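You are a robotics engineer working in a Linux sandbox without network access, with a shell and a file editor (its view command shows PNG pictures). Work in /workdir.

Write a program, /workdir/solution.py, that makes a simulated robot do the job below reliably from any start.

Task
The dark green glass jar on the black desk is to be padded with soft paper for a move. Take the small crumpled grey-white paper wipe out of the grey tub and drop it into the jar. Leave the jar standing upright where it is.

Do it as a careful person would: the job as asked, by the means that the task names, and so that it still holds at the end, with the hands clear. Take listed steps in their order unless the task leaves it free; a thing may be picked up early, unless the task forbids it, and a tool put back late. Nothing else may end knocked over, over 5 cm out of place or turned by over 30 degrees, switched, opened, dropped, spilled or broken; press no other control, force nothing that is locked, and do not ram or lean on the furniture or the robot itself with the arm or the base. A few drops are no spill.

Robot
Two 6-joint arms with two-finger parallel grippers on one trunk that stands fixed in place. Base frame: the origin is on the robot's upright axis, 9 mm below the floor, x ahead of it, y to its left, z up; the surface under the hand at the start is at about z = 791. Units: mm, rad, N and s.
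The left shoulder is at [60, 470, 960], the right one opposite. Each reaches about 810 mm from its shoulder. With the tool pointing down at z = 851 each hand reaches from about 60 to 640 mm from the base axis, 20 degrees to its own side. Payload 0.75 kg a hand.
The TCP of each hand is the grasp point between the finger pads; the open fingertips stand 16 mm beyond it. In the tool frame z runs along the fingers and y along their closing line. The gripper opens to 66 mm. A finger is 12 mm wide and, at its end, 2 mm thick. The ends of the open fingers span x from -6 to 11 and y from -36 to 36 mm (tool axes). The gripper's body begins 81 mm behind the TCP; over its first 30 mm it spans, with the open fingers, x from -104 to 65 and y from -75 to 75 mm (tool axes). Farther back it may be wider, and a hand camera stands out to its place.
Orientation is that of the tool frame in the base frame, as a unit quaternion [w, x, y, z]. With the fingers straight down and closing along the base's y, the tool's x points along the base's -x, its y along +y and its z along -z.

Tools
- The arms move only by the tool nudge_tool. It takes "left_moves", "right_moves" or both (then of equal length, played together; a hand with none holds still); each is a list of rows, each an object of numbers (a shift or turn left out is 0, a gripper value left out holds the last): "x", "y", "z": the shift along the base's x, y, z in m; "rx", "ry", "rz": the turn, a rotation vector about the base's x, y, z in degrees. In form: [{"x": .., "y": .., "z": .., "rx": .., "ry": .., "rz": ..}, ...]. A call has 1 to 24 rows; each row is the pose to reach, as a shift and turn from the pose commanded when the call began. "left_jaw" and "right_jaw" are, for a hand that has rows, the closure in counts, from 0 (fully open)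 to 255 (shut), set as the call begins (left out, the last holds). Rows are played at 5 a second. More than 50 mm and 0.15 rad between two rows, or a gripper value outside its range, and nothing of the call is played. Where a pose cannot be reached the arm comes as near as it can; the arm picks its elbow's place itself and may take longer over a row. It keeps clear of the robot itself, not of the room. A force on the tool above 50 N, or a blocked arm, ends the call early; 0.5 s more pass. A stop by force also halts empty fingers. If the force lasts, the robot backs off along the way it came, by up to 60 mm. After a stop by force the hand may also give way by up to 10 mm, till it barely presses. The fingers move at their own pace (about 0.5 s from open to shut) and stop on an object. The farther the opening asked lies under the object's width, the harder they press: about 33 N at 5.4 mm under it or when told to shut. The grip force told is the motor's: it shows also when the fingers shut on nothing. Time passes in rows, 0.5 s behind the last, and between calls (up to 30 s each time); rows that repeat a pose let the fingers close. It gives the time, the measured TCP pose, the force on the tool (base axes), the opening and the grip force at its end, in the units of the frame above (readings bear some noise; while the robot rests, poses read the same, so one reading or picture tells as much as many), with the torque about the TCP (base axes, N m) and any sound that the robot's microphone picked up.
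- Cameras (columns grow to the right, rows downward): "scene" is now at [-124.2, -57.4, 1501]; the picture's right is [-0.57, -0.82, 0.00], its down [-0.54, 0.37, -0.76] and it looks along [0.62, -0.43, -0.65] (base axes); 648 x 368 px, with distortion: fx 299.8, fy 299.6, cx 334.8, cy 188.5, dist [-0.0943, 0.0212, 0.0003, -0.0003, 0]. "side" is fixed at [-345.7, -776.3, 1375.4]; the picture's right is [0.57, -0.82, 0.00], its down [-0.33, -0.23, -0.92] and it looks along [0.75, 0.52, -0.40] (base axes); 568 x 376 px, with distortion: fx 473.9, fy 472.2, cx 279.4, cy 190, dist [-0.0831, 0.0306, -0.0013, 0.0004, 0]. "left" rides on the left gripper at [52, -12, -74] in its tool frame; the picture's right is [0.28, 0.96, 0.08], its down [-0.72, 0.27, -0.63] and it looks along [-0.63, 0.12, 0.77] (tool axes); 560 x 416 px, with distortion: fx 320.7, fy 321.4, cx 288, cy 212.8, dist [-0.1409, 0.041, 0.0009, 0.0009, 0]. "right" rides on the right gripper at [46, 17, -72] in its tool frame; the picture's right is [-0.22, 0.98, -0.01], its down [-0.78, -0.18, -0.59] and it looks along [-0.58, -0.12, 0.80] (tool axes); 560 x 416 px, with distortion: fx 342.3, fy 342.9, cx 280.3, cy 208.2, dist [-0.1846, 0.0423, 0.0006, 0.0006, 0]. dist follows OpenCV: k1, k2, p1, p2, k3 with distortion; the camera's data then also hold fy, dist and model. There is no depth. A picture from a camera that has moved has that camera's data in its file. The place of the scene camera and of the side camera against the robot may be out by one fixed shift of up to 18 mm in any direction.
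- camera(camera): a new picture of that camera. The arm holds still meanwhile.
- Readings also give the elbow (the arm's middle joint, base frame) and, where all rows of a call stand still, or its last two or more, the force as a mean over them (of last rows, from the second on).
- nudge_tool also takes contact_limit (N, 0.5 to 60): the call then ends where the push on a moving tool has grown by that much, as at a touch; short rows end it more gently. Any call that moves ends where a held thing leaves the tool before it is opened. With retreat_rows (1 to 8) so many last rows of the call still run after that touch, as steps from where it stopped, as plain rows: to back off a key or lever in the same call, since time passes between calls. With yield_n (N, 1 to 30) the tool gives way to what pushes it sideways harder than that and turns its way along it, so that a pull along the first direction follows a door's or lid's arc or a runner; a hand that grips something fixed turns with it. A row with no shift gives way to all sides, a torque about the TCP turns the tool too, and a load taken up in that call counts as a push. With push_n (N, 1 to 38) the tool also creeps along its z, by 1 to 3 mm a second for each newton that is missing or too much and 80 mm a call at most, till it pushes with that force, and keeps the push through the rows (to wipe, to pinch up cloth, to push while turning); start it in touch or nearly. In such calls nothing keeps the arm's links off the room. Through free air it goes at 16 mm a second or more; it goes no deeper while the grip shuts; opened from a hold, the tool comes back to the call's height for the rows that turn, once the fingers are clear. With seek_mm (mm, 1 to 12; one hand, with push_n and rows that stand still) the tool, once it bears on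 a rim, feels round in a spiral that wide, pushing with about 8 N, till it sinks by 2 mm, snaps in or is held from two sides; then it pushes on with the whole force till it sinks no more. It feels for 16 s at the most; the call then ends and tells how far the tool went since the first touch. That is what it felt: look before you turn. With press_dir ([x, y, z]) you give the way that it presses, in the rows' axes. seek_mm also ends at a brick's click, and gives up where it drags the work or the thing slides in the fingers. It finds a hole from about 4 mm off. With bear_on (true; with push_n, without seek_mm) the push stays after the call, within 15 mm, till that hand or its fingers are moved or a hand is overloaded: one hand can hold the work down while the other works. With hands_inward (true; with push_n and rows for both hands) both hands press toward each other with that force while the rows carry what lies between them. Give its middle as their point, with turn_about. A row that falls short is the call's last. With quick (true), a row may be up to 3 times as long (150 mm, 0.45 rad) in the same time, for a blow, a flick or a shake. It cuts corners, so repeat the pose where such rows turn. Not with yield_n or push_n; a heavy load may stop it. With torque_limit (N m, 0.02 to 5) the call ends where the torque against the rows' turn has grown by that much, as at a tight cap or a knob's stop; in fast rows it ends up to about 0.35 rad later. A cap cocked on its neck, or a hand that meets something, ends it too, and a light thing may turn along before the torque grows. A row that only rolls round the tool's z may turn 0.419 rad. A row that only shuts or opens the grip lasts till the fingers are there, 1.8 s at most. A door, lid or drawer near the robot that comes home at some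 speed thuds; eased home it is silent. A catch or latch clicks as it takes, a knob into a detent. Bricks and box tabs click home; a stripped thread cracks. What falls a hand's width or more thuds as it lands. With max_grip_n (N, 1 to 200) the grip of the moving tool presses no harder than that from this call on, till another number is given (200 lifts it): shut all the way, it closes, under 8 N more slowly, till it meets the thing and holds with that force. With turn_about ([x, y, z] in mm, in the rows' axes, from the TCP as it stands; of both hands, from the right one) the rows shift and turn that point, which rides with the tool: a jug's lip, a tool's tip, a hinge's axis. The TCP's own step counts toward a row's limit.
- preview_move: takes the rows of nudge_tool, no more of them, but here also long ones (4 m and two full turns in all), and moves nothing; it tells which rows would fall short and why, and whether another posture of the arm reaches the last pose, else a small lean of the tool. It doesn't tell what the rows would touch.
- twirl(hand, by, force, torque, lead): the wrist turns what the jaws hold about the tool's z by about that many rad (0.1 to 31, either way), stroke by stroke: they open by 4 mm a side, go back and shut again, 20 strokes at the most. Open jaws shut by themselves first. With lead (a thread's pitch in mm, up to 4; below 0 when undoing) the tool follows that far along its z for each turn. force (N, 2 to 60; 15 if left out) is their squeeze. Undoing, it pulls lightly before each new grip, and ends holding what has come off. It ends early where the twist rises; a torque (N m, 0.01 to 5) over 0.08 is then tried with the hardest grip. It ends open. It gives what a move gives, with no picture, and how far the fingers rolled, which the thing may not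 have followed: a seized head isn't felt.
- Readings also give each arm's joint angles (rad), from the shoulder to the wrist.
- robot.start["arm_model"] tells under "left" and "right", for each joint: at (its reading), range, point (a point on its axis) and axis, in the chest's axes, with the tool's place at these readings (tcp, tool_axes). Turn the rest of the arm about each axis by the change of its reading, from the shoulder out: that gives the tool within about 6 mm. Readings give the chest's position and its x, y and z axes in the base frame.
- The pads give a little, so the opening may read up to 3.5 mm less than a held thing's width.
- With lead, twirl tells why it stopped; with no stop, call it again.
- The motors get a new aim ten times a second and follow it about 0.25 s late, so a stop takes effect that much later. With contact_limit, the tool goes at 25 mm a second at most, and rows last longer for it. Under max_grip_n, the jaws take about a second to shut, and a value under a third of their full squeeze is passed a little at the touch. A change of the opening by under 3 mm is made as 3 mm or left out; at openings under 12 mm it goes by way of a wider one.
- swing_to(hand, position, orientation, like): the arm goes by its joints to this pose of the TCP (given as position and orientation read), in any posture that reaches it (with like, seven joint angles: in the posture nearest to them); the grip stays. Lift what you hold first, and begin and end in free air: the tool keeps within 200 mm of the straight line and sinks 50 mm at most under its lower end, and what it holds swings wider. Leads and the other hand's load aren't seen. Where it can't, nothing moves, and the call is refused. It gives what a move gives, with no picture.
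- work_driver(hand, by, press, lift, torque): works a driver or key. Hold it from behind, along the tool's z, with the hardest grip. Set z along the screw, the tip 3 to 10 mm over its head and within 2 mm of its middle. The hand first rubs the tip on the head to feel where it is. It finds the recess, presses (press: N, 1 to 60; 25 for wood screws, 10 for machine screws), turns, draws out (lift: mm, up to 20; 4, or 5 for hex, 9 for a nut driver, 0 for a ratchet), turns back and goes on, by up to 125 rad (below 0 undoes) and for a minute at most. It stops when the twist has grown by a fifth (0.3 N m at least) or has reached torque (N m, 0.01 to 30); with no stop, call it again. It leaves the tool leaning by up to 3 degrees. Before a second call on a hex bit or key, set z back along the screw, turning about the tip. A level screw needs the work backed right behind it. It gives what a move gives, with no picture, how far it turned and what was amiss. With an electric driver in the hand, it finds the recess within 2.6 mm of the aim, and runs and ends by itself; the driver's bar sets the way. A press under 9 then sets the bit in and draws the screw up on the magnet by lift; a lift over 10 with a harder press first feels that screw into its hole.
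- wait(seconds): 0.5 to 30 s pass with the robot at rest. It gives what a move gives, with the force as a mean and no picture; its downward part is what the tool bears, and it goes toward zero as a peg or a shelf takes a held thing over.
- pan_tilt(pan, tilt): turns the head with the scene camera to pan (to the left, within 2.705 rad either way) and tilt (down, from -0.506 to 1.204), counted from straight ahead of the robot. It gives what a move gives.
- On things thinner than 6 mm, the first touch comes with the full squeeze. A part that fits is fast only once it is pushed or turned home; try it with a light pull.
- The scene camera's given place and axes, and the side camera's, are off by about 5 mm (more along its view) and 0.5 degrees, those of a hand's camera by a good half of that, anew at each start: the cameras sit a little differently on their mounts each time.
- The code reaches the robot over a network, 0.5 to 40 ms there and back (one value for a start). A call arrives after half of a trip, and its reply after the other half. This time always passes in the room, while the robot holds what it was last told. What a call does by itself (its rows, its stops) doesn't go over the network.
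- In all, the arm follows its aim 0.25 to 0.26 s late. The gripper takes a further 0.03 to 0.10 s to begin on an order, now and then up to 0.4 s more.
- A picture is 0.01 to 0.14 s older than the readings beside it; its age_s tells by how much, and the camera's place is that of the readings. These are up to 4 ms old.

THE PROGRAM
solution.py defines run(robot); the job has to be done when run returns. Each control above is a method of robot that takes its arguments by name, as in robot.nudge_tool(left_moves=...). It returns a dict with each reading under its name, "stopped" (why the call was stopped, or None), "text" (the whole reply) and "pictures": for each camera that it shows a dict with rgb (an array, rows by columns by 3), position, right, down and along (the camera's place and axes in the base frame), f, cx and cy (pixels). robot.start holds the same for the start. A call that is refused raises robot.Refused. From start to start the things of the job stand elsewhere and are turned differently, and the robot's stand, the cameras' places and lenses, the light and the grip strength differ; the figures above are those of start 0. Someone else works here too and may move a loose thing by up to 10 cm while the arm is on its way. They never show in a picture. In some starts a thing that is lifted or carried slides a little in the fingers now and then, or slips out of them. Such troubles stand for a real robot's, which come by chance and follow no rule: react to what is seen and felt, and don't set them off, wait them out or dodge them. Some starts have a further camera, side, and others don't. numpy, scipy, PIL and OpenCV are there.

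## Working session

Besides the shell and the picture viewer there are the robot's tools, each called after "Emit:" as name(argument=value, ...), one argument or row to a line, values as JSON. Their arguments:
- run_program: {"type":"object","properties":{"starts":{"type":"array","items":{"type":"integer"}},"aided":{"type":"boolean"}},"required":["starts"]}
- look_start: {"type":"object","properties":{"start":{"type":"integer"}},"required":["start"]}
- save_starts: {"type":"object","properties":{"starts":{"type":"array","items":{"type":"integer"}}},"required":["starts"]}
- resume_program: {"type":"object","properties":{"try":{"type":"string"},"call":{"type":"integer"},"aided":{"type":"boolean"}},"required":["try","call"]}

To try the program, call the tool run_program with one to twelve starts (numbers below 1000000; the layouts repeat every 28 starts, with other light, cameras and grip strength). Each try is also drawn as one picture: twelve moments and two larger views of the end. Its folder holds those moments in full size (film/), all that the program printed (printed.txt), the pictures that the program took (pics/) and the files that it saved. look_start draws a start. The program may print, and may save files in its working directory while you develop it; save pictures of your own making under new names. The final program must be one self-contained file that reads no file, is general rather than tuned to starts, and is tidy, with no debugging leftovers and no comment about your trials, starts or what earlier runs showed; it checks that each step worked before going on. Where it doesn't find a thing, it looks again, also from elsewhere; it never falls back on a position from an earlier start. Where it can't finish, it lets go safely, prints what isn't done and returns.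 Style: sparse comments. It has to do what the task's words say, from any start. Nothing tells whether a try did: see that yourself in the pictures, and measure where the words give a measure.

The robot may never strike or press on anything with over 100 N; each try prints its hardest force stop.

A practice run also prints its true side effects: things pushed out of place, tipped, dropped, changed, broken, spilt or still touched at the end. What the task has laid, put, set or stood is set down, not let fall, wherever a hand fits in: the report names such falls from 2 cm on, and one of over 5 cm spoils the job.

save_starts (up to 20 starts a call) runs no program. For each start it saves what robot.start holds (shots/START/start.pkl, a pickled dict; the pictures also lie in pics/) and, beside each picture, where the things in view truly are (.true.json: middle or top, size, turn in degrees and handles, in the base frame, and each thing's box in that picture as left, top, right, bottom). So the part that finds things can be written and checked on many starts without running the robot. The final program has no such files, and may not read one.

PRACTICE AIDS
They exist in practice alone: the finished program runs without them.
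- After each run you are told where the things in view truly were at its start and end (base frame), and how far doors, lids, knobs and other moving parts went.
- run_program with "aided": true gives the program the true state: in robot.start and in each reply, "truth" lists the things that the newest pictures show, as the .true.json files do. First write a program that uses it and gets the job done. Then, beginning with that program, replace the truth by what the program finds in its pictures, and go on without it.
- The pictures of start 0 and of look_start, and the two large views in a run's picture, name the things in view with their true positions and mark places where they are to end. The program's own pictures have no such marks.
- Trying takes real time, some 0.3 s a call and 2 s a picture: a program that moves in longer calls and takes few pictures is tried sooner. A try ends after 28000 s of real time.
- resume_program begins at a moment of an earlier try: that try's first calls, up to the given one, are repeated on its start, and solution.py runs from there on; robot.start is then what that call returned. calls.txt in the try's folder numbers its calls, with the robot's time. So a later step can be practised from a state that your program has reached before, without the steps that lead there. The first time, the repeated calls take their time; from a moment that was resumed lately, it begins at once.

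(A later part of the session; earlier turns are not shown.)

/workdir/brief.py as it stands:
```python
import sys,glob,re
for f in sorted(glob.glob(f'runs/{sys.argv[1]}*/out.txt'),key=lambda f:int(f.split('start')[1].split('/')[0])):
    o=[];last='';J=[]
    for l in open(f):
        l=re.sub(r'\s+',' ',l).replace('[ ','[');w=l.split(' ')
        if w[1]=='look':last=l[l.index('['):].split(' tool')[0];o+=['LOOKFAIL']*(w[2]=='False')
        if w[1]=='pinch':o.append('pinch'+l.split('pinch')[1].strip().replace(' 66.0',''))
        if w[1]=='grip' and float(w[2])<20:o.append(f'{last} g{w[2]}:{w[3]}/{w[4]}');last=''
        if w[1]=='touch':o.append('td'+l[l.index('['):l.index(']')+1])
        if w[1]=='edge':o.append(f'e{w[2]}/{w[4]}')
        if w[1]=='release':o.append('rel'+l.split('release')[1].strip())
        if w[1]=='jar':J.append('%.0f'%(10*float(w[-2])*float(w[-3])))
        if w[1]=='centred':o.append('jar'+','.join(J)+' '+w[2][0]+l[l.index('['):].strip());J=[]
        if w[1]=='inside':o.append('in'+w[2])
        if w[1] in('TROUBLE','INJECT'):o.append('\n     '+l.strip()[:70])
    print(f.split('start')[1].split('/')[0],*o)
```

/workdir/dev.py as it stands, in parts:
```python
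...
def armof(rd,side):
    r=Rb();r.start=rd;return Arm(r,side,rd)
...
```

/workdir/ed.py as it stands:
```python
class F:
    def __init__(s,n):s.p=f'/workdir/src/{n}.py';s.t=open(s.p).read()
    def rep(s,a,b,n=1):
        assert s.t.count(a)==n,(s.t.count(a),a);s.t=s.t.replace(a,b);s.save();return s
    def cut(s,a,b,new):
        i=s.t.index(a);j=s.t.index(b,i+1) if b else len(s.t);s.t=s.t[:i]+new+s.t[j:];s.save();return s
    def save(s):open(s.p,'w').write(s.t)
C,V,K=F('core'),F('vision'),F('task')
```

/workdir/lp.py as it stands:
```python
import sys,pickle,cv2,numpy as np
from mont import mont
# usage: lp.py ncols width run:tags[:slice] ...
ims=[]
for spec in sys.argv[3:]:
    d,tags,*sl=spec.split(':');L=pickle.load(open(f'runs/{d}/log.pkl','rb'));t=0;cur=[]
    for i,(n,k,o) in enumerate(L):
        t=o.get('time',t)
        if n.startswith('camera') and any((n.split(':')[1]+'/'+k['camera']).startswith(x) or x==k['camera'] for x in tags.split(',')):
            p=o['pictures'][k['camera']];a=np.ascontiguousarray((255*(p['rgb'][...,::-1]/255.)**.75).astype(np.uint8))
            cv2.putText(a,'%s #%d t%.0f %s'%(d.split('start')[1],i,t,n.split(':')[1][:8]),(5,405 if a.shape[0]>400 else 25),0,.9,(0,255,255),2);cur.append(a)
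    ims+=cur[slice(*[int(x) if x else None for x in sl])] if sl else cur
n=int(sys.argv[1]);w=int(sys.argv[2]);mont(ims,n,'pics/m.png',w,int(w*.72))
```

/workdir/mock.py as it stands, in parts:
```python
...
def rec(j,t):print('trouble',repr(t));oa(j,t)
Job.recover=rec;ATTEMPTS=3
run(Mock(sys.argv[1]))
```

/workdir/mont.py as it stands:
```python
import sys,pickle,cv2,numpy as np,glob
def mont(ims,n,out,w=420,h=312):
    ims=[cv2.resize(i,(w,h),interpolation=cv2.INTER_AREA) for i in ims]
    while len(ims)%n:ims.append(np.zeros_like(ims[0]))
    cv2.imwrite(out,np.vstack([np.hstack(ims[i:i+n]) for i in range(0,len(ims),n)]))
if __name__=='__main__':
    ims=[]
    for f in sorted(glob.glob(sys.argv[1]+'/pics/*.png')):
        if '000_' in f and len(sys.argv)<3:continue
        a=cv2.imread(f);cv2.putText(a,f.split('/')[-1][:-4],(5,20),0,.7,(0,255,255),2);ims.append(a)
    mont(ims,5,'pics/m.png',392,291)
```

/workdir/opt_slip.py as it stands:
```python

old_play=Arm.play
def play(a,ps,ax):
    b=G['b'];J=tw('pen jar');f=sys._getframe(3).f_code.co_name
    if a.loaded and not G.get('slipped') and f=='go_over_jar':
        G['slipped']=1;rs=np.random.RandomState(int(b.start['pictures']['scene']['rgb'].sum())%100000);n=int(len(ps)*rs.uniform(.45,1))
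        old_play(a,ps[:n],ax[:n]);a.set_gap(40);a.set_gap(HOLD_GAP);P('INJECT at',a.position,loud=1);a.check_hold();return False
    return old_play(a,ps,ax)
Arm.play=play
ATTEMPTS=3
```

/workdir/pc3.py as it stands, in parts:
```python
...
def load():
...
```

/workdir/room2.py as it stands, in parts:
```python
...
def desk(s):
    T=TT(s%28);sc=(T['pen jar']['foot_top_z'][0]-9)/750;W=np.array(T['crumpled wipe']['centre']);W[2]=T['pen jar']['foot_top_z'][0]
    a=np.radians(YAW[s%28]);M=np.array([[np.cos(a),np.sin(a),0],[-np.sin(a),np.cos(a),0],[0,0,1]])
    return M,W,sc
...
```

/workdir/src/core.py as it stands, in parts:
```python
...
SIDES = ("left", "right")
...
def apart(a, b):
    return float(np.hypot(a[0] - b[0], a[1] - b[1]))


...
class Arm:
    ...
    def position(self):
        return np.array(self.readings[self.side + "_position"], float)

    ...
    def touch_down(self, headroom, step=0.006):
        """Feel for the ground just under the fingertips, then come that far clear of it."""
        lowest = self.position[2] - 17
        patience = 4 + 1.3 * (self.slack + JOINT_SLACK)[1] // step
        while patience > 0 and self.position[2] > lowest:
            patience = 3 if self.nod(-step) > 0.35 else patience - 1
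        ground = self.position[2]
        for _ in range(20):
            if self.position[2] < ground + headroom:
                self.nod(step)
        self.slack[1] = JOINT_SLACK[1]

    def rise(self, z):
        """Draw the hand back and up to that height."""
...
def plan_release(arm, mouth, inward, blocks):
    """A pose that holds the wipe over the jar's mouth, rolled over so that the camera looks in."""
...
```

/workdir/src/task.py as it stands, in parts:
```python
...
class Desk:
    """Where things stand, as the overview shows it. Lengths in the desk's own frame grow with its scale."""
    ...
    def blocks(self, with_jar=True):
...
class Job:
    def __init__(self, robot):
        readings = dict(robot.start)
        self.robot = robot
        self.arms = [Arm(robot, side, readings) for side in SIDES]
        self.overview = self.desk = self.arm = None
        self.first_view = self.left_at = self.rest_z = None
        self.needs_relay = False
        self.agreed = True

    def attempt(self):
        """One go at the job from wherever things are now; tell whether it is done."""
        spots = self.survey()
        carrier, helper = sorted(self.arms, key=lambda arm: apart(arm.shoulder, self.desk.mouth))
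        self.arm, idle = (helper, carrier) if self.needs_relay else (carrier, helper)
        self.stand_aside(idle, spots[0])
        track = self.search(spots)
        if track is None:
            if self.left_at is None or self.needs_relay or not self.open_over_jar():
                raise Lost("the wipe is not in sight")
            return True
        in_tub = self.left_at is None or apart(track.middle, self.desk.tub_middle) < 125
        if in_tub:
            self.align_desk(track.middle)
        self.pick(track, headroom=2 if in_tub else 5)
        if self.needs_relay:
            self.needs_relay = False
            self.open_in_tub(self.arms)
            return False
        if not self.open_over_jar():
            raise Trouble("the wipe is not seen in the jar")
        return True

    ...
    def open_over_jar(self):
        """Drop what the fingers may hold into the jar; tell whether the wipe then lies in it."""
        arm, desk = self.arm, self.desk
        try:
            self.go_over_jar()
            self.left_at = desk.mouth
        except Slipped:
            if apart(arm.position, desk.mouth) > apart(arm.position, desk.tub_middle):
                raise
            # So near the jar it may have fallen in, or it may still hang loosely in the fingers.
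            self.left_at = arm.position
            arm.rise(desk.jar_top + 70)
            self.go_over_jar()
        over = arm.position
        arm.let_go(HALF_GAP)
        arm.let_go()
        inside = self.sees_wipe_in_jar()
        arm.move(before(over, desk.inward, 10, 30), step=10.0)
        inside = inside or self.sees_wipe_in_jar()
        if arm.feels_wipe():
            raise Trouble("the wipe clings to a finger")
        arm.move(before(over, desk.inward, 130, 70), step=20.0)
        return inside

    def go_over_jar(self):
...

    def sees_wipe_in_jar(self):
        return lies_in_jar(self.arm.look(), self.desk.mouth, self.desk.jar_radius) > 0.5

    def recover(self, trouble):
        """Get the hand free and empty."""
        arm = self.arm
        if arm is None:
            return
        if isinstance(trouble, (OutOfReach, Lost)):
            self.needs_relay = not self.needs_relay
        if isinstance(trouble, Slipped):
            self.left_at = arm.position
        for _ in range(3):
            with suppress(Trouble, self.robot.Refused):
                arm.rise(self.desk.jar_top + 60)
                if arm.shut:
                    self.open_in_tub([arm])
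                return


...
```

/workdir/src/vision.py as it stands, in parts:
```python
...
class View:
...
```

Emit:
run_program(
  starts=[16,2,25,3,9,22],
  aided=true,
)

```text
start 16: the program ran to its end; ended at 159 s after 129 calls; force stops 0; side effects: none; picture: runs/026_start16/film.png
truly, at the start (base frame, mm): crumpled wipe middle [589.0, -4.0, 793.0]; pen jar middle [777.0, 317.0, 841.0], turned -13.0 degrees; travel flask middle [635.0, -803.0, 1157.0], turned -85.0 degrees; book middle [368.0, -464.0, 743.0], turned 8.0 degrees; arm lamp light switch middle [663.0, -685.0, 824.0], turned to -0.0 degrees (shut 0.0, open 50.0); set list middle [554.0, 350.0, 779.0], its own corners [[391.0, 435.0, 778.0], [425.0, 217.0, 780.0], [716.0, 264.0, 778.0], [682.0, 482.0, 778.0]], 100% lying open; laptop enter button middle [707.0, -613.0, 835.0], slid to -0.0 (shut 0.0, open 3.0); book middle [362.0, -461.0, 709.0], turned 5.0 degrees; synthesizer high b key middle [538.0, 548.0, 887.0], turned to -0.0 degrees (shut 0.0, open 4.0); synthesizer high a key middle [536.0, 573.0, 887.0], turned to -0.0 degrees (shut 0.0, open 4.0); book middle [355.0, -463.0, 676.0], turned 7.0 degrees; synthesizer high a sharp key middle [582.0, 564.0, 897.0], turned to -0.0 degrees (shut 0.0, open 4.0)
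truly, at the end (base frame, mm): crumpled wipe middle [776.0, 321.0, 804.0]; pen jar middle [777.0, 317.0, 841.0], turned -13.0 degrees; set list middle [549.0, 349.0, 779.0], its own corners [[386.0, 435.0, 777.0], [421.0, 217.0, 780.0], [712.0, 264.0, 778.0], [677.0, 482.0, 778.0]], 100% lying open; coiled data cable middle [706.0, 175.0, 780.0]; drinking glass middle [823.0, 406.0, 847.0], turned -41.0 degrees; synthesizer high a sharp key middle [582.0, 564.0, 897.0], turned to -0.0 degrees (shut 0.0, open 4.0); synthesizer high b key middle [538.0, 548.0, 887.0], turned to -0.0 degrees (shut 0.0, open 4.0); synthesizer volume knob middle [657.0, 590.0, 938.0], turned to 0.0 degrees (shut 0.0, open 270.0); synthesizer tempo knob middle [712.0, 603.0, 983.0], turned to 0.0 degrees (shut 0.0, open 270.0); synthesizer high a key middle [536.0, 573.0, 887.0], turned to -0.0 degrees (shut 0.0, open 4.0); synthesizer high g sharp key middle [580.0, 589.0, 897.0], turned to -0.0 degrees (shut 0.0, open 4.0); travel flask middle [635.0, -803.0, 1157.0], turned -85.0 degrees; synthesizer high g key middle [534.0, 598.0, 887.0], turned to -0.0 degrees (shut 0.0, open 4.0); modular synth power switch middle [809.0, 549.0, 1159.0], turned to -0.0 degrees (shut 0.0, open 50.0); synthesizer high f sharp key middle [578.0, 614.0, 897.0], turned to -0.0 degrees (shut 0.0, open 4.0); orange patch cable source plug middle [742.0, 603.0, 1162.0], turned -85.0 degrees
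truly, parts that move: arm lamp light switch turns from 0 (shut) to 50 (open) degrees: -0 at the start, -0 to -0 on the way, -0 at the end; laptop enter button slides from 0 (shut) to 3 (open) mm: -0 at the start, -0 to -0 on the way, -0 at the end; synthesizer high b key turns from 0 (shut) to 4 (open) degrees: -0 at the start, -0 to -0 on the way, -0 at the end; synthesizer high a key turns from 0 (shut) to 4 (open) degrees: -0 at the start, -0 to -0 on the way, -0 at the end; synthesizer high a sharp key turns from 0 (shut) to 4 (open) degrees: -0 at the start, -0 to -0 on the way, -0 at the end; synthesizer volume knob turns from 0 (shut) to 270 (open) degrees: 0 at the start, 0 to 0 on the way, 0 at the end; synthesizer high g sharp key turns from 0 (shut) to 4 (open) degrees: -0 at the start, -0 to -0 on the way, -0 at the end; synthesizer tempo knob turns from 0 (shut) to 270 (open) degrees: 0 at the start, 0 to 0 on the way, 0 at the end
53 INJECT at [647.7 297.8 985.5]
71 TROUBLE Trouble('the wipe is not seen in the jar')
The wipe is in the jar.

start 2: the program ran to its end; ended at 150 s after 127 calls; force stops 0; side effects: none; picture: runs/026_start2/film.png
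truly, at the start (base frame, mm): crumpled wipe middle [402.0, -119.0, 775.0]; pen jar middle [600.0, 148.0, 823.0], turned -166.0 degrees; grey parts tub middle [385.0, -149.0, 805.0], turned -85.0 degrees; set list middle [370.0, 231.0, 761.0], its own corners [[210.0, 318.0, 760.0], [243.0, 102.0, 762.0], [531.0, 145.0, 761.0], [498.0, 361.0, 761.0]], 100% lying open; synthesizer high b key middle [357.0, 428.0, 868.0], turned to -0.0 degrees (shut 0.0, open 4.0); coiled data cable middle [536.0, 78.0, 762.0]; computer mouse middle [367.0, -404.0, 779.0], turned -129.0 degrees; synthesizer high a sharp key middle [400.0, 444.0, 878.0], turned to -0.0 degrees (shut 0.0, open 4.0); synthesizer high a key middle [355.0, 452.0, 868.0], turned to -0.0 degrees (shut 0.0, open 4.0); synthesizer high g sharp key middle [398.0, 468.0, 878.0], turned to -0.0 degrees (shut 0.0, open 4.0); synthesizer high g key middle [353.0, 477.0, 868.0], turned to -0.0 degrees (shut 0.0, open 4.0); synthesizer power switch middle [520.0, 442.0, 959.0], turned to -0.0 degrees (shut 0.0, open 50.0); synthesizer volume knob middle [475.0, 468.0, 919.0], turned to 0.0 degrees (shut 0.0, open 270.0)
truly, at the end (base frame, mm): crumpled wipe middle [601.0, 150.0, 784.0]; pen jar middle [600.0, 148.0, 823.0], turned -166.0 degrees; coiled data cable middle [537.0, 78.0, 762.0]; drinking glass middle [613.0, 278.0, 824.0], turned -92.0 degrees; set list middle [370.0, 231.0, 761.0], its own corners [[210.0, 318.0, 760.0], [243.0, 102.0, 762.0], [531.0, 145.0, 761.0], [498.0, 361.0, 761.0]], 100% lying open; synthesizer high a sharp key middle [400.0, 444.0, 878.0], turned to -0.0 degrees (shut 0.0, open 4.0); synthesizer high b key middle [357.0, 428.0, 868.0], turned to -0.0 degrees (shut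 0.0, open 4.0); synthesizer volume knob middle [475.0, 468.0, 919.0], turned to 0.0 degrees (shut 0.0, open 270.0); synthesizer tempo knob middle [529.0, 481.0, 963.0], turned to 0.0 degrees (shut 0.0, open 270.0); modular synth power switch middle [625.0, 426.0, 1137.0], turned to -0.0 degrees (shut 0.0, open 50.0); synthesizer high g sharp key middle [398.0, 468.0, 878.0], turned to -0.0 degrees (shut 0.0, open 4.0); synthesizer high a key middle [355.0, 452.0, 868.0], turned to -0.0 degrees (shut 0.0, open 4.0); grey parts tub middle [386.0, -150.0, 805.0], turned -86.0 degrees; computer mouse middle [367.0, -404.0, 779.0], turned -129.0 degrees; synthesizer high g key middle [353.0, 477.0, 868.0], turned to -0.0 degrees (shut 0.0, open 4.0); synthesizer high f sharp key middle [396.0, 493.0, 878.0], turned to -0.0 degrees (shut 0.0, open 4.0)
truly, parts that move: synthesizer high b key turns from 0 (shut) to 4 (open) degrees: -0 at the start, -0 to -0 on the way, -0 at the end; synthesizer high a sharp key turns from 0 (shut) to 4 (open) degrees: -0 at the start, -0 to -0 on the way, -0 at the end; synthesizer high a key turns from 0 (shut) to 4 (open) degrees: -0 at the start, -0 to -0 on the way, -0 at the end; synthesizer high g sharp key turns from 0 (shut) to 4 (open) degrees: -0 at the start, -0 to -0 on the way, -0 at the end; synthesizer high g key turns from 0 (shut) to 4 (open) degrees: -0 at the start, -0 to -0 on the way, -0 at the end; synthesizer power switch turns from 0 (shut) to 50 (open) degrees: -0 at the start, -0 to -0 on the way, -0 at the end; synthesizer volume knob turns from 0 (shut) to 270 (open) degrees: 0 at the start, 0 to 0 on the way, 0 at the end; synthesizer high f key turns from 0 (shut) to 4 (open) degrees: -0 at the start, -0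 to -0 on the way, -0 at the end
52 INJECT at [476.8 129.6 978.6]
72 TROUBLE Trouble('the wipe is not seen in the jar')
The wipe is in the jar.

start 25: the program ran to its end; ended at 110 s after 78 calls; force stops 0; side effects: none; picture: runs/026_start25/film.png
truly, at the start (base frame, mm): crumpled wipe middle [381.0, -143.0, 719.0]; pen jar middle [606.0, 2.0, 763.0], turned 180.0 degrees; set list middle [416.0, 179.0, 706.0], its own corners [[287.0, 286.0, 706.0], [277.0, 85.0, 708.0], [545.0, 73.0, 706.0], [554.0, 274.0, 706.0]], 100% lying open; synthesizer high b key middle [439.0, 359.0, 805.0], turned to -0.0 degrees (shut 0.0, open 4.0); synthesizer high a sharp key middle [481.0, 365.0, 814.0], turned to -0.0 degrees (shut 0.0, open 4.0); synthesizer high a key middle [441.0, 381.0, 805.0], turned to -0.0 degrees (shut 0.0, open 4.0); grey parts tub middle [361.0, -166.0, 746.0], turned -97.0 degrees; synthesizer high g sharp key middle [483.0, 388.0, 814.0], turned to -0.0 degrees (shut 0.0, open 4.0); synthesizer high g key middle [444.0, 404.0, 805.0], turned to -0.0 degrees (shut 0.0, open 4.0); synthesizer volume knob middle [552.0, 375.0, 852.0], turned to 0.0 degrees (shut 0.0, open 270.0); coiled data cable middle [519.0, -4.0, 708.0]; synthesizer high f sharp key middle [486.0, 411.0, 814.0], turned to -0.0 degrees (shut 0.0, open 4.0); computer mouse middle [372.0, -377.0, 724.0], turned -131.0 degrees; synthesizer high f key middle [446.0, 427.0, 805.0], turned to -0.0 degrees (shut 0.0, open 4.0); synthesizer tempo knob middle [604.0, 376.0, 892.0], turned to 0.0 degrees (shut 0.0, open 270.0); orange patch cable source plug middle [631.0, 370.0, 1055.0], turned -97.0 degrees
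truly, at the end (base frame, mm): crumpled wipe middle [423.0, -79.0, 719.0]; pen jar middle [606.0, 2.0, 763.0], turned 180.0 degrees; grey parts tub middle [361.0, -165.0, 746.0], turned -97.0 degrees; computer mouse middle [372.0, -377.0, 724.0], turned -131.0 degrees; note block middle [467.0, -376.0, 719.0], turned -94.0 degrees; coiled data cable middle [519.0, -4.0, 708.0]; monitor lead middle [594.0, -439.0, 720.0]; monitor power button middle [577.0, -499.0, 808.0], slid to -0.0 (shut 0.0, open 3.0); laptop middle [431.0, -598.0, 750.0], turned -127.0 degrees; laptop riser middle [431.0, -598.0, 725.0], turned -127.0 degrees; set list middle [416.0, 179.0, 706.0], its own corners [[287.0, 286.0, 706.0], [277.0, 85.0, 708.0], [545.0, 73.0, 706.0], [554.0, 274.0, 706.0]], 100% lying open; book middle [98.0, -497.0, 645.0], turned -10.0 degrees
truly, parts that move: synthesizer high b key turns from 0 (shut) to 4 (open) degrees: -0 at the start, -0 to -0 on the way, -0 at the end; synthesizer high a sharp key turns from 0 (shut) to 4 (open) degrees: -0 at the start, -0 to -0 on the way, -0 at the end; synthesizer high a key turns from 0 (shut) to 4 (open) degrees: -0 at the start, -0 to -0 on the way, -0 at the end; synthesizer high g sharp key turns from 0 (shut) to 4 (open) degrees: -0 at the start, -0 to -0 on the way, -0 at the end; synthesizer high g key turns from 0 (shut) to 4 (open) degrees: -0 at the start, -0 to -0 on the way, -0 at the end; synthesizer volume knob turns from 0 (shut) to 270 (open) degrees: 0 at the start, 0 to 0 on the way, 0 at the end; synthesizer high f sharp key turns from 0 (shut) to 4 (open) degrees: -0 at the start, -0 to -0 on the way, -0 at the end; synthesizer high f key turns from 0 (shut) to 4 (open) degrees: -0 at the start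, -0 to -0 on the way, -0 at the end
17 TROUBLE OutOfReach('the left hand cannot get at the wipe')
36 TROUBLE OutOfReach('the left hand cannot get at the wipe')
91 INJECT at [ 411.4 -106.7  890.8]
92 TROUBLE Slipped('the wipe is not in the fingers')
Not done: the wipe has not been put into the jar (the wipe is not in the fingers).

start 3: the program ran to its end; ended at 143 s after 128 calls; force stops 0; side effects: none; picture: runs/026_start3/film.png
truly, at the start (base frame, mm): crumpled wipe middle [699.0, 328.0, 809.0]; pen jar middle [626.0, 671.0, 856.0], turned 133.0 degrees
truly, at the end (base frame, mm): crumpled wipe middle [624.0, 661.0, 818.0]; pen jar middle [626.0, 671.0, 856.0], turned 133.0 degrees; set list middle [429.0, 567.0, 792.0], its own corners [[250.0, 515.0, 792.0], [429.0, 380.0, 794.0], [609.0, 618.0, 792.0], [430.0, 753.0, 792.0]], 100% lying open; coiled data cable middle [667.0, 551.0, 795.0]; synthesizer high b key middle [279.0, 701.0, 902.0], turned to -0.0 degrees (shut 0.0, open 4.0); synthesizer high a sharp key middle [299.0, 744.0, 913.0], turned to -0.0 degrees (shut 0.0, open 4.0); synthesizer volume knob middle [336.0, 815.0, 954.0], turned to 0.0 degrees (shut 0.0, open 270.0); synthesizer high a key middle [260.0, 717.0, 902.0], turned to -0.0 degrees (shut 0.0, open 4.0); synthesizer high g sharp key middle [280.0, 760.0, 913.0], turned to -0.0 degrees (shut 0.0, open 4.0); synthesizer tempo knob middle [367.0, 864.0, 1000.0], turned to 0.0 degrees (shut 0.0, open 270.0); drinking glass middle [604.0, 853.0, 866.0], turned -67.0 degrees; synthesizer high g key middle [240.0, 734.0, 902.0], turned to -0.0 degrees (shut 0.0, open 4.0); synthesizer high f sharp key middle [261.0, 777.0, 913.0], turned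 to -0.0 degrees (shut 0.0, open 4.0); orange patch cable source plug middle [389.0, 885.0, 1181.0], turned -41.0 degrees; grey parts tub middle [710.0, 294.0, 841.0], turned -40.0 degrees; synthesizer high f key middle [221.0, 751.0, 902.0], turned to -0.0 degrees (shut 0.0, open 4.0)
truly, parts that move: synthesizer high b key turns from 0 (shut) to 4 (open) degrees: -0 at the start, -0 to -0 on the way, -0 at the end; synthesizer high a key turns from 0 (shut) to 4 (open) degrees: -0 at the start, -0 to -0 on the way, -0 at the end; synthesizer high g key turns from 0 (shut) to 4 (open) degrees: -0 at the start, -0 to -0 on the way, -0 at the end; synthesizer high a sharp key turns from 0 (shut) to 4 (open) degrees: -0 at the start, -0 to -0 on the way, -0 at the end; synthesizer high f key turns from 0 (shut) to 4 (open) degrees: -0 at the start, -0 to -0 on the way, -0 at the end; synthesizer high g sharp key turns from 0 (shut) to 4 (open) degrees: -0 at the start, -0 to -0 on the way, -0 at the end; synthesizer high f sharp key turns from 0 (shut) to 4 (open) degrees: -0 at the start, -0 to -0 on the way, -0 at the end; synthesizer high e key turns from 0 (shut) to 4 (open) degrees: -0 at the start, -0 to -0 on the way, -0 at the end
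50 INJECT at [ 564.8  498.2 1004.1]
69 TROUBLE Trouble('the wipe is not seen in the jar')
The wipe is in the jar.

start 9: the program ran to its end; ended at 188 s after 161 calls; force stops 0; side effects: none; picture: runs/026_start9/film.png
truly, at the start (base frame, mm): crumpled wipe middle [448.0, -67.0, 733.0]; pen jar middle [625.0, 211.0, 775.0], turned -12.0 degrees; grey parts tub middle [435.0, -93.0, 766.0], turned -83.0 degrees; synthesizer high b key middle [388.0, 444.0, 817.0], turned to -0.0 degrees (shut 0.0, open 4.0); synthesizer high a sharp key middle [428.0, 461.0, 827.0], turned to -0.0 degrees (shut 0.0, open 4.0); synthesizer high a key middle [385.0, 467.0, 817.0], turned to -0.0 degrees (shut 0.0, open 4.0); set list middle [408.0, 262.0, 717.0], its own corners [[255.0, 336.0, 717.0], [294.0, 136.0, 719.0], [561.0, 187.0, 717.0], [522.0, 387.0, 717.0]], 100% lying open; synthesizer high g sharp key middle [425.0, 484.0, 827.0], turned to -0.0 degrees (shut 0.0, open 4.0); synthesizer high g key middle [382.0, 490.0, 817.0], turned to -0.0 degrees (shut 0.0, open 4.0); synthesizer volume knob middle [496.0, 487.0, 865.0], turned to 0.0 degrees (shut 0.0, open 270.0); orange patch cable source plug middle [575.0, 501.0, 1071.0], turned -83.0 degrees; synthesizer high f sharp key middle [422.0, 507.0, 827.0], turned to -0.0 degrees (shut 0.0, open 4.0); synthesizer high f key middle [379.0, 513.0, 817.0], turned to -0.0 degrees (shut 0.0, open 4.0); synthesizer tempo knob middle [547.0, 501.0, 906.0], turned to 0.0 degrees (shut 0.0, open 270.0); synthesizer high e key middle [377.0, 536.0, 817.0], turned to -0.0 degrees (shut 0.0, open 4.0); computer mouse middle [434.0, -373.0, 735.0], turned -68.0 degrees
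truly, at the end (base frame, mm): crumpled wipe middle [630.0, 210.0, 741.0]; pen jar middle [625.0, 211.0, 775.0], turned -12.0 degrees; set list middle [408.0, 262.0, 717.0], its own corners [[255.0, 336.0, 717.0], [294.0, 136.0, 719.0], [561.0, 187.0, 717.0], [522.0, 387.0, 717.0]], 100% lying open; coiled data cable middle [554.0, 105.0, 719.0]; drinking glass middle [675.0, 319.0, 779.0], turned -67.0 degrees; synthesizer high b key middle [388.0, 444.0, 817.0], turned to -0.0 degrees (shut 0.0, open 4.0); synthesizer high a sharp key middle [428.0, 461.0, 827.0], turned to -0.0 degrees (shut 0.0, open 4.0); synthesizer volume knob middle [496.0, 487.0, 865.0], turned to 0.0 degrees (shut 0.0, open 270.0); synthesizer tempo knob middle [547.0, 501.0, 906.0], turned to 0.0 degrees (shut 0.0, open 270.0); synthesizer high a key middle [385.0, 467.0, 817.0], turned to -0.0 degrees (shut 0.0, open 4.0); synthesizer high g sharp key middle [425.0, 484.0, 827.0], turned to -0.0 degrees (shut 0.0, open 4.0); synthesizer high g key middle [382.0, 490.0, 817.0], turned to -0.0 degrees (shut 0.0, open 4.0); synthesizer high f sharp key middle [422.0, 507.0, 827.0], turned to -0.0 degrees (shut 0.0, open 4.0); orange patch cable source plug middle [575.0, 501.0, 1071.0], turned -83.0 degrees; synthesizer high f key middle [379.0, 513.0, 817.0], turned to -0.0 degrees (shut 0.0, open 4.0); synthesizer spread knob middle [541.0, 546.0, 906.0], turned to 270.0 degrees (shut 0.0, open 270.0)
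truly, parts that move: synthesizer high b key turns from 0 (shut) to 4 (open) degrees: -0 at the start, -0 to -0 on the way, -0 at the end; synthesizer high a sharp key turns from 0 (shut) to 4 (open) degrees: -0 at the start, -0 to -0 on the way, -0 at the end; synthesizer high a key turns from 0 (shut) to 4 (open) degrees: -0 at the start, -0 to -0 on the way, -0 at the end; synthesizer high g sharp key turns from 0 (shut) to 4 (open) degrees: -0 at the start, -0 to -0 on the way, -0 at the end; synthesizer high g key turns from 0 (shut) to 4 (open) degrees: -0 at the start, -0 to -0 on the way, -0 at the end; synthesizer volume knob turns from 0 (shut) to 270 (open) degrees: 0 at the start, 0 to 0 on the way, 0 at the end; synthesizer high f sharp key turns from 0 (shut) to 4 (open) degrees: -0 at the start, -0 to -0 on the way, -0 at the end; synthesizer high f key turns from 0 (shut) to 4 (open) degrees: -0 at the start, -0 to -0 on the way, -0 at the end
49 INJECT at [450.5  79.4 913.4]
50 TROUBLE Slipped('the wipe is not in the fingers')
109 TROUBLE Slipped('the wipe is not in the fingers')
The wipe is in the jar.

start 22: the program ran to its end; ended at 71 s after 60 calls; force stops 0; side effects: none; picture: runs/026_start22/film.png
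truly, at the start (base frame, mm): crumpled wipe middle [357.0, -68.0, 725.0]; pen jar middle [565.0, 96.0, 767.0], turned -178.0 degrees; grey parts tub middle [343.0, -91.0, 757.0], turned -88.0 degrees; set list middle [355.0, 255.0, 710.0], its own corners [[211.0, 342.0, 709.0], [232.0, 141.0, 711.0], [499.0, 169.0, 709.0], [479.0, 369.0, 709.0]], 100% lying open; coiled data cable middle [486.0, 89.0, 711.0]; synthesizer high b key middle [351.0, 437.0, 808.0], turned to -0.0 degrees (shut 0.0, open 4.0); note block middle [489.0, -287.0, 747.0], turned -85.0 degrees; synthesizer high a sharp key middle [392.0, 449.0, 818.0], turned to -0.0 degrees (shut 0.0, open 4.0); synthesizer high a key middle [350.0, 459.0, 808.0], turned to -0.0 degrees (shut 0.0, open 4.0); computer mouse middle [386.0, -353.0, 726.0], turned -48.0 degrees; synthesizer volume knob middle [462.0, 469.0, 855.0], turned to 0.0 degrees (shut 0.0, open 270.0); synthesizer high g sharp key middle [391.0, 472.0, 818.0], turned to -0.0 degrees (shut 0.0, open 4.0); drinking glass middle [597.0, 280.0, 769.0], turned -38.0 degrees; synthesizer tempo knob middle [512.0, 479.0, 896.0], turned to 0.0 degrees (shut 0.0, open 270.0); synthesizer high g key middle [350.0, 482.0, 808.0], turned to -0.0 degrees (shut 0.0, open 4.0); synthesizer high f sharp key middle [391.0, 495.0, 818.0], turned to -0.0 degrees (shut 0.0, open 4.0)
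truly, at the end (base frame, mm): crumpled wipe middle [393.0, 126.0, 719.0]; pen jar middle [565.0, 96.0, 767.0], turned -178.0 degrees; coiled data cable middle [486.0, 89.0, 711.0]; memory stick middle [504.0, -42.0, 713.0], turned 18.0 degrees; grey parts tub middle [343.0, -92.0, 757.0], turned -88.0 degrees; travel flask middle [372.0, -798.0, 1055.0], turned -88.0 degrees; set list middle [355.0, 255.0, 710.0], its own corners [[211.0, 342.0, 709.0], [232.0, 141.0, 711.0], [499.0, 169.0, 709.0], [479.0, 369.0, 709.0]], 100% lying open; drinking glass middle [597.0, 280.0, 769.0], turned -38.0 degrees; synthesizer high b key middle [351.0, 437.0, 808.0], turned to -0.0 degrees (shut 0.0, open 4.0); synthesizer high a sharp key middle [392.0, 449.0, 818.0], turned to -0.0 degrees (shut 0.0, open 4.0); synthesizer volume knob middle [462.0, 469.0, 855.0], turned to 0.0 degrees (shut 0.0, open 270.0); synthesizer high a key middle [350.0, 459.0, 808.0], turned to -0.0 degrees (shut 0.0, open 4.0); synthesizer tempo knob middle [512.0, 479.0, 896.0], turned to 0.0 degrees (shut 0.0, open 270.0); synthesizer high g sharp key middle [391.0, 472.0, 818.0], turned to -0.0 degrees (shut 0.0, open 4.0); laptop enter button middle [447.0, -628.0, 761.0], slid to -0.0 (shut 0.0, open 3.0); arm lamp light switch middle [403.0, -692.0, 751.0], turned to -0.0 degrees (shut 0.0, open 50.0)
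truly, parts that move: synthesizer high b key turns from 0 (shut) to 4 (open) degrees: -0 at the start, -0 to -0 on the way, -0 at the end; synthesizer high a sharp key turns from 0 (shut) to 4 (open) degrees: -0 at the start, -0 to -0 on the way, -0 at the end; synthesizer high a key turns from 0 (shut) to 4 (open) degrees: -0 at the start, -0 to -0 on the way, -0 at the end; synthesizer volume knob turns from 0 (shut) to 270 (open) degrees: 0 at the start, 0 to 0 on the way, 0 at the end; synthesizer high g sharp key turns from 0 (shut) to 4 (open) degrees: -0 at the start, -0 to -0 on the way, -0 at the end; synthesizer tempo knob turns from 0 (shut) to 270 (open) degrees: 0 at the start, 0 to 0 on the way, 0 at the end; synthesizer high g key turns from 0 (shut) to 4 (open) degrees: -0 at the start, -0 to -0 on the way, -0 at the end; synthesizer high f sharp key turns from 0 (shut) to 4 (open) degrees: -0 at the start, -0 to -0 on the way, -0 at the end
51 INJECT at [410.1  64.9 907. ]
The wipe is in the jar.
```

```bash
cd /workdir && python brief.py 026; grep "desk z\|pinch\|TROUBLE" runs/026_start25/out.txt | cut -c1-120; python lp.py 3 560 026_start22:centre,sees:-3:
```

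```text
2 pinch[-60. 33. -0.] clr 25 td[-5 -8 -8 -8 -8 -8^ -8^ -8^ -8^ -8^ -8^ -8^ -8^ -5^] [1.5 -0.7 -2.2] m1.0 g11.0:11.3/4.0 e9.0/0.42 rel[5. 36. 180.] clr 35  g11.0:10.8/0.0 
     52 INJECT at [476.8 129.6 978.6]  g5.0:5.7/0.0 rel[5. 36. 180.] clr 35 e13.0/0.60 jar9,4,4,3 T[-62. 93. -114.] in0.04 in0.20  g5.0:5.1/0.0 
     72 TROUBLE Trouble('the wipe is not seen in the jar') pinch[-61. 30. 0.] clr 24 pinch[-6. 35. 0.] clr 21 td[-2 -4 -8 -10 -11 -11 -11 -11 -11^ -11^ -11^ -11^ -10^ -11^ -10^ -11^ -11^ -10^ -10^ -7^ -4^] [-4.2 0.6 -0.2] m0.8 g11.0:14.3/2.5 e12.0/0.29 rel[5. 36. 180.] clr 35 e12.0/0.63 jar8,3,4,3 T[10. -2. 24.] in1.00  g5.0:4.6/0.1
3 pinch[-12. 22. 0.] clr 50 td[-4 -6 -8 -8 -8 -8 -8^ -8^ -8^ -8^ -8^ -8^ -8^ -8^ -7^ -5^] [-0.1 3.3 -6.9] m0.9 g11.0:12.5/3.9 e12.0/0.59 rel[50. 36. 180.] clr 66  g11.0:10.8/0.1 
     50 INJECT at [564.8 498.2 1004.1]  g5.0:5.5/0.0 rel[50. 36. 180.] clr 66 e46.0/0.35 jar5,5,5,5 T[-21. -176. -113.] in0.09 in0.15  g5.0:4.0/0.1 
     69 TROUBLE Trouble('the wipe is not seen in the jar') pinch[-15. 10. 0.] clr 28 LOOKFAIL pinch[-37. 22. 0.] clr 22 td[-7 -7 -7 -8 -8^ -9^ -9^ -9^ -6^ -3^] [-1.9 0.4 -0.2] m1.0 g11.0:11.8/2.3 e25.0/0.60 rel[50. 36. 180.] clr 61 e24.0/0.47 jar6,5,5,5,5,6 T[1. -3. 18.] in0.77  g5.0:5.2/0.2
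9 pinch[-54. 25. 0.] clr 45 td[-1 -5 -6 -5 -6 -6^ -6^ -5^ -5^ -6^ -3^] [1.5 1.3 -7.1] m0.9 g11.0:10.8/3.0 e16.5/0.48 rel[7. 36. 180.] clr 45  g11.0:11.7/0.1 
     49 INJECT at [450.5 79.4 913.4]  g5.0:5.4/0.1 
     50 TROUBLE Slipped('the wipe is not in the fingers') pinch[-55. 10. 0.] clr 30 pinch[-83. 25. 0.] clr 20 td[1 1 1 2 1 2 2 1 -1 -4 -7 -11 -14 -18 -18^ -18^ -18^ -18^ -18^ -18^ -18^ -16^ -13^ -12^] [-10.1 16.5 12.8] m3.1 g11.0:11.1/0.4  g5.0:5.4/0.1 
     109 TROUBLE Slipped('the wipe is not in the fingers') pinch[-55. 10. 0.] clr 30 pinch[-84. 25. 0.] clr 4 td[-5 -7 -10 -14 -14 -14 -14 -14^ -14^ -14^ -14^ -14^ -14^ -14^ -13^ -14^ -14^ -12^ -10^ -6^] [-6. 7.3 1.9] m1.0 g11.0:9.0/2.8  g5.0:3.9/14.9 e22.5/0.55 rel[7. 36. 180.] clr 45 e24.5/0.58 jar6,5,5,6 T[-5. 5. 20.] in1.00  g5.0:4.2/0.0
16 pinch[-41. 35. -0.] clr 19 td[-6 -6 -9 -9 -10 -10 -10^ -11^ -10^ -10^ -9^ -10^ -6^] [-3.6 8.6 -2.6] m1.0 g11.0:9.7/3.2 e9.5/0.60 rel[0. 51. 180.] clr 60  g11.0:11.0/0.1 
     53 INJECT at [647.7 297.8 985.5]  g5.0:5.8/0.0 rel[0. 51. 180.] clr 60 e10.5/0.44 jar5,3,3,1 T[-60. 38. -111.] in0.09 in0.01  g5.0:5.6/0.0 
     71 TROUBLE Trouble('the wipe is not seen in the jar') pinch[-42. 33. 0.] clr 25 pinch[-10. 28. 0.] clr 21 td[-4 -10 -12 -14 -14 -15 -15 -15^ -14^ -15^ -15^ -15^ -15^ -15^ -15^ -15^ -15^ -14^ -14^ -11^ -7^] [-6.8 1.1 -2.1] m0.7 g11.0:11.7/3.0 e4.0/0.65 rel[4. 54. 180.] clr 58 e21.5/0.39 jar7,4,2,1 T[-1. 0. 21.] in1.00  g5.0:5.8/0.1
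22 pinch[-61. 12. 0.] clr 52 td[-5 -5 -7 -7 -7 -7 -7^ -7^ -7^ -7^ -7^ -7^ -7^ -5^ -5^ -5^] [2.1 0.7 -3.7] m0.7 g11.0:11.9/3.8 e21.5/0.49 rel[2. 36. 180.] clr 47  g11.0:10.9/0.1 
     51 INJECT at [410.1 64.9 907. ]  g5.0:5.6/0.1 rel[2. 36. 180.] clr 47 e32.0/0.19 jar9,4,3,2 T[-172. 30. -105.] in0.52  g5.0:5.0/0.0
25 pinch[-53. 48. 0.] clr 3 
     17 TROUBLE OutOfReach('the left hand cannot get at the wipe') pinch[-63. 45. 0.] clr 4 
     36 TROUBLE OutOfReach('the left hand cannot get at the wipe') pinch[44. 10. 0.] clr 44 td[-4 -5 -7 -9 -10 -10 -10 -10 -10^ -10^ -10^ -11^ -11^ -11^ -11^ -11^ -11^ -10^ -9^ -6^] [0.7 -10.3 -0.8] m1.5 g11.0:10.9/3.7 e19.0/0.48 rel[10. 51. 180.] clr 29  g11.0:11.2/0.0 
     91 INJECT at [411.4 -106.7 890.8]  g5.0:4.8/0.0 
     92 TROUBLE Slipped('the wipe is not in the fingers') pinch[40. 10. -0.] clr 42
7 desk z 707 sc 0.930 in -6.5 jar [9.8 1.8 0.4] shift [0. 0. 0.] glass [679.8 155.6 706.5]
17 desk z 707 sc 0.930 in -6.5 jar [  3.5 -12.6   0.4] shift [ -6.4 -14.4   0. ] glass [673.5 141.3 706.5]
17 pinch [-53.  48.   0.] 66.0 clr 3
17 TROUBLE OutOfReach('the left hand cannot get at the wipe')
26 desk z 707 sc 0.930 in -6.5 jar [  3.4 -12.6   0.4] shift [ -6.4 -14.4   0. ] glass [673.4 141.3 706.5]
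36 desk z 707 sc 0.930 in -6.5 jar [  5.4 -14.6   0.4] shift [ -4.5 -16.5   0. ] glass [675.4 139.2 706.5]
36 pinch [-63.  45.   0.] 66.0 clr 4
36 TROUBLE OutOfReach('the left hand cannot get at the wipe')
45 desk z 707 sc 0.930 in -6.5 jar [  5.4 -14.6   0.4] shift [ -4.5 -16.5   0. ] glass [675.4 139.2 706.5]
55 desk z 707 sc 0.930 in -6.5 jar [  8.5 -15.9   0.4] shift [ -1.  -13.1   0. ] glass [679.  142.6 706.5]
55 pinch [44. 10.  0.] 66.0 clr 44
92 TROUBLE Slipped('the wipe is not in the fingers')
92 pinch [40. 10. -0.] 66.0 clr 42
```

View /workdir/pics/m.png

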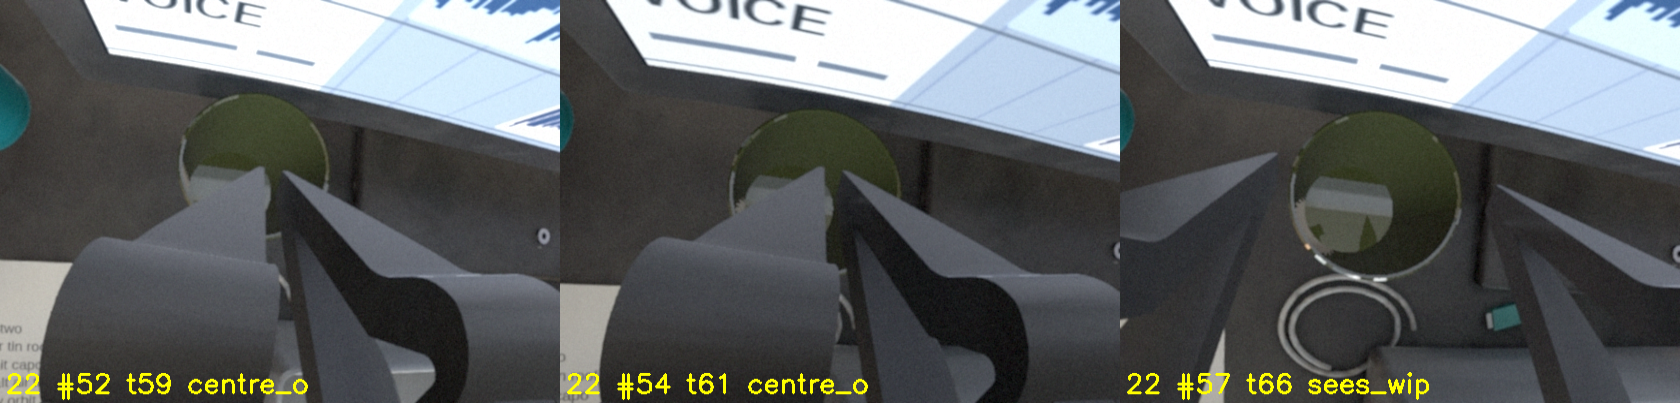

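```bash
cd /workdir && cat > pc4.py <<'E'
exec(open('dev.py').read())
D=pickle.load(open('desks.pkl','rb'))
ang=lambda p:(Rotation.from_matrix(p.axes).as_euler('ZYZ',degrees=True)*[1,-1,1]+[0,180,0]).round()
for s in (0,2,5,10,11,17,18,19,20,22,25,26):
    rd,p=D[s];d=Desk(View(p));o=[]
    for sd in SIDES:
        q=plan_release(armof(rd,sd),d.mouth,d.inward,d.blocks(with_jar=False));o.append('%s %s clr %.0f cost %.1f'%(sd[0],ang(q),q.clearance,q.cost))
    print(s,d.mouth.round(),*o)
E
python pc4.py
```

```text
0 [ 727. -570.  930.] l [-83.  24. 156.] clr -100 cost inf r [-27.  36. 180.] clr 44 cost 0.1
2 [593. 159. 884.] l [  5.  36. 180.] clr 40 cost 0.0 r [-43.  24. 156.] clr -100 cost inf
5 [592. 108. 811.] l [  4.  36. 180.] clr 43 cost 0.0 r [-44.  24. 156.] clr -100 cost inf
10 [650.  80. 806.] l [ -6.  45. 180.] clr 32 cost 0.2 r [-50.  24. 156.] clr -100 cost inf
11 [655. 121. 802.] l [ -6.  36. 180.] clr 35 cost 0.0 r [-50.  24. 156.] clr -100 cost inf
17 [469. 782. 792.] l [  17.   39. -168.] clr 13 cost 1.7 r [ -3.  24. 156.] clr -100 cost inf
18 [638. 113. 816.] l [ -7.  36. 180.] clr 62 cost 0.0 r [-55.  24. 156.] clr -100 cost inf
19 [551. 158. 821.] l [ 12.  36. 180.] clr 33 cost 0.1 r [-52.  24. 156.] clr -100 cost inf
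20 [ 724. -261.  905.] l [-53.  24. 156.] clr -100 cost inf r [ -5.  42. 180.] clr 73 cost 0.1
22 [578. 103. 823.] l [  3.  36. 180.] clr 43 cost 0.0 r [  39.   60. -168.] clr 19 cost 2.0
25 [614.  -1. 823.] l [-18.  51. 180.] clr 33 cost 0.4 r [ 10.  54. 180.] clr 29 cost 0.7
26 [651. 159. 893.] l [ -31.   36. -168.] clr 34 cost 0.5 r [-47.  24. 156.] clr -100 cost inf
```

```bash
cd /workdir && cat > e12.py <<'E'
from ed import *
K.rep('''        self.overview = self.desk = self.arm = None
''','''        self.overview = self.desk = self.arm = self.failed_arm = None
''')
K.rep('''        self.needs_relay = False
        self.agreed = True
''','''        self.agreed = True
''')
K.rep('''        carrier, helper = sorted(self.arms, key=lambda arm: apart(arm.shoulder, self.desk.mouth))
        self.arm, idle = (helper, carrier) if self.needs_relay else (carrier, helper)
''','''        jar = self.desk.mouth
        self.arm, idle = sorted(self.arms, key=lambda arm: (arm is self.failed_arm, apart(arm.shoulder, jar)))
        hands_on = apart(self.arm.shoulder, jar) > apart(idle.shoulder, jar) + 40
''')
K.rep("or self.needs_relay or not","or hands_on or not")
K.rep('''        if self.needs_relay:
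            self.needs_relay = False
''','''        if hands_on:
            self.failed_arm = None
''')
K.rep("            self.needs_relay = not self.needs_relay\n","            self.failed_arm = arm\n")
K.rep('''            self.go_over_jar()
            self.left_at = desk.mouth
''','''            self.go_over_jar()
            self.left_at, sureness = desk.mouth, 0.6
''')
K.rep('''            self.left_at = arm.position
            arm.rise(desk.jar_top + 70)
''','''            self.left_at, sureness = arm.position, 0.8
            arm.rise(desk.jar_top + 70)
''')
K.rep("inside = self.sees_wipe_in_jar()","inside = self.sees_wipe_in_jar(sureness)")
K.rep("inside or self.sees_wipe_in_jar()","inside or self.sees_wipe_in_jar(sureness)")
K.rep("def sees_wipe_in_jar(self):","def sees_wipe_in_jar(self, sureness):")
K.rep("self.desk.jar_radius) > 0.5","self.desk.jar_radius) > sureness")
C.rep("lowest = self.position[2] - 17","lowest = self.position[2] - 26")
E
python e12.py; sed -i 's/^ATTEMPTS=3/ATTEMPTS=5/' opt_slip.py; python build.py dev && python mock.py 016_start9 | tail -3
```

```text
built 1311
The wipe is in the jar.
```

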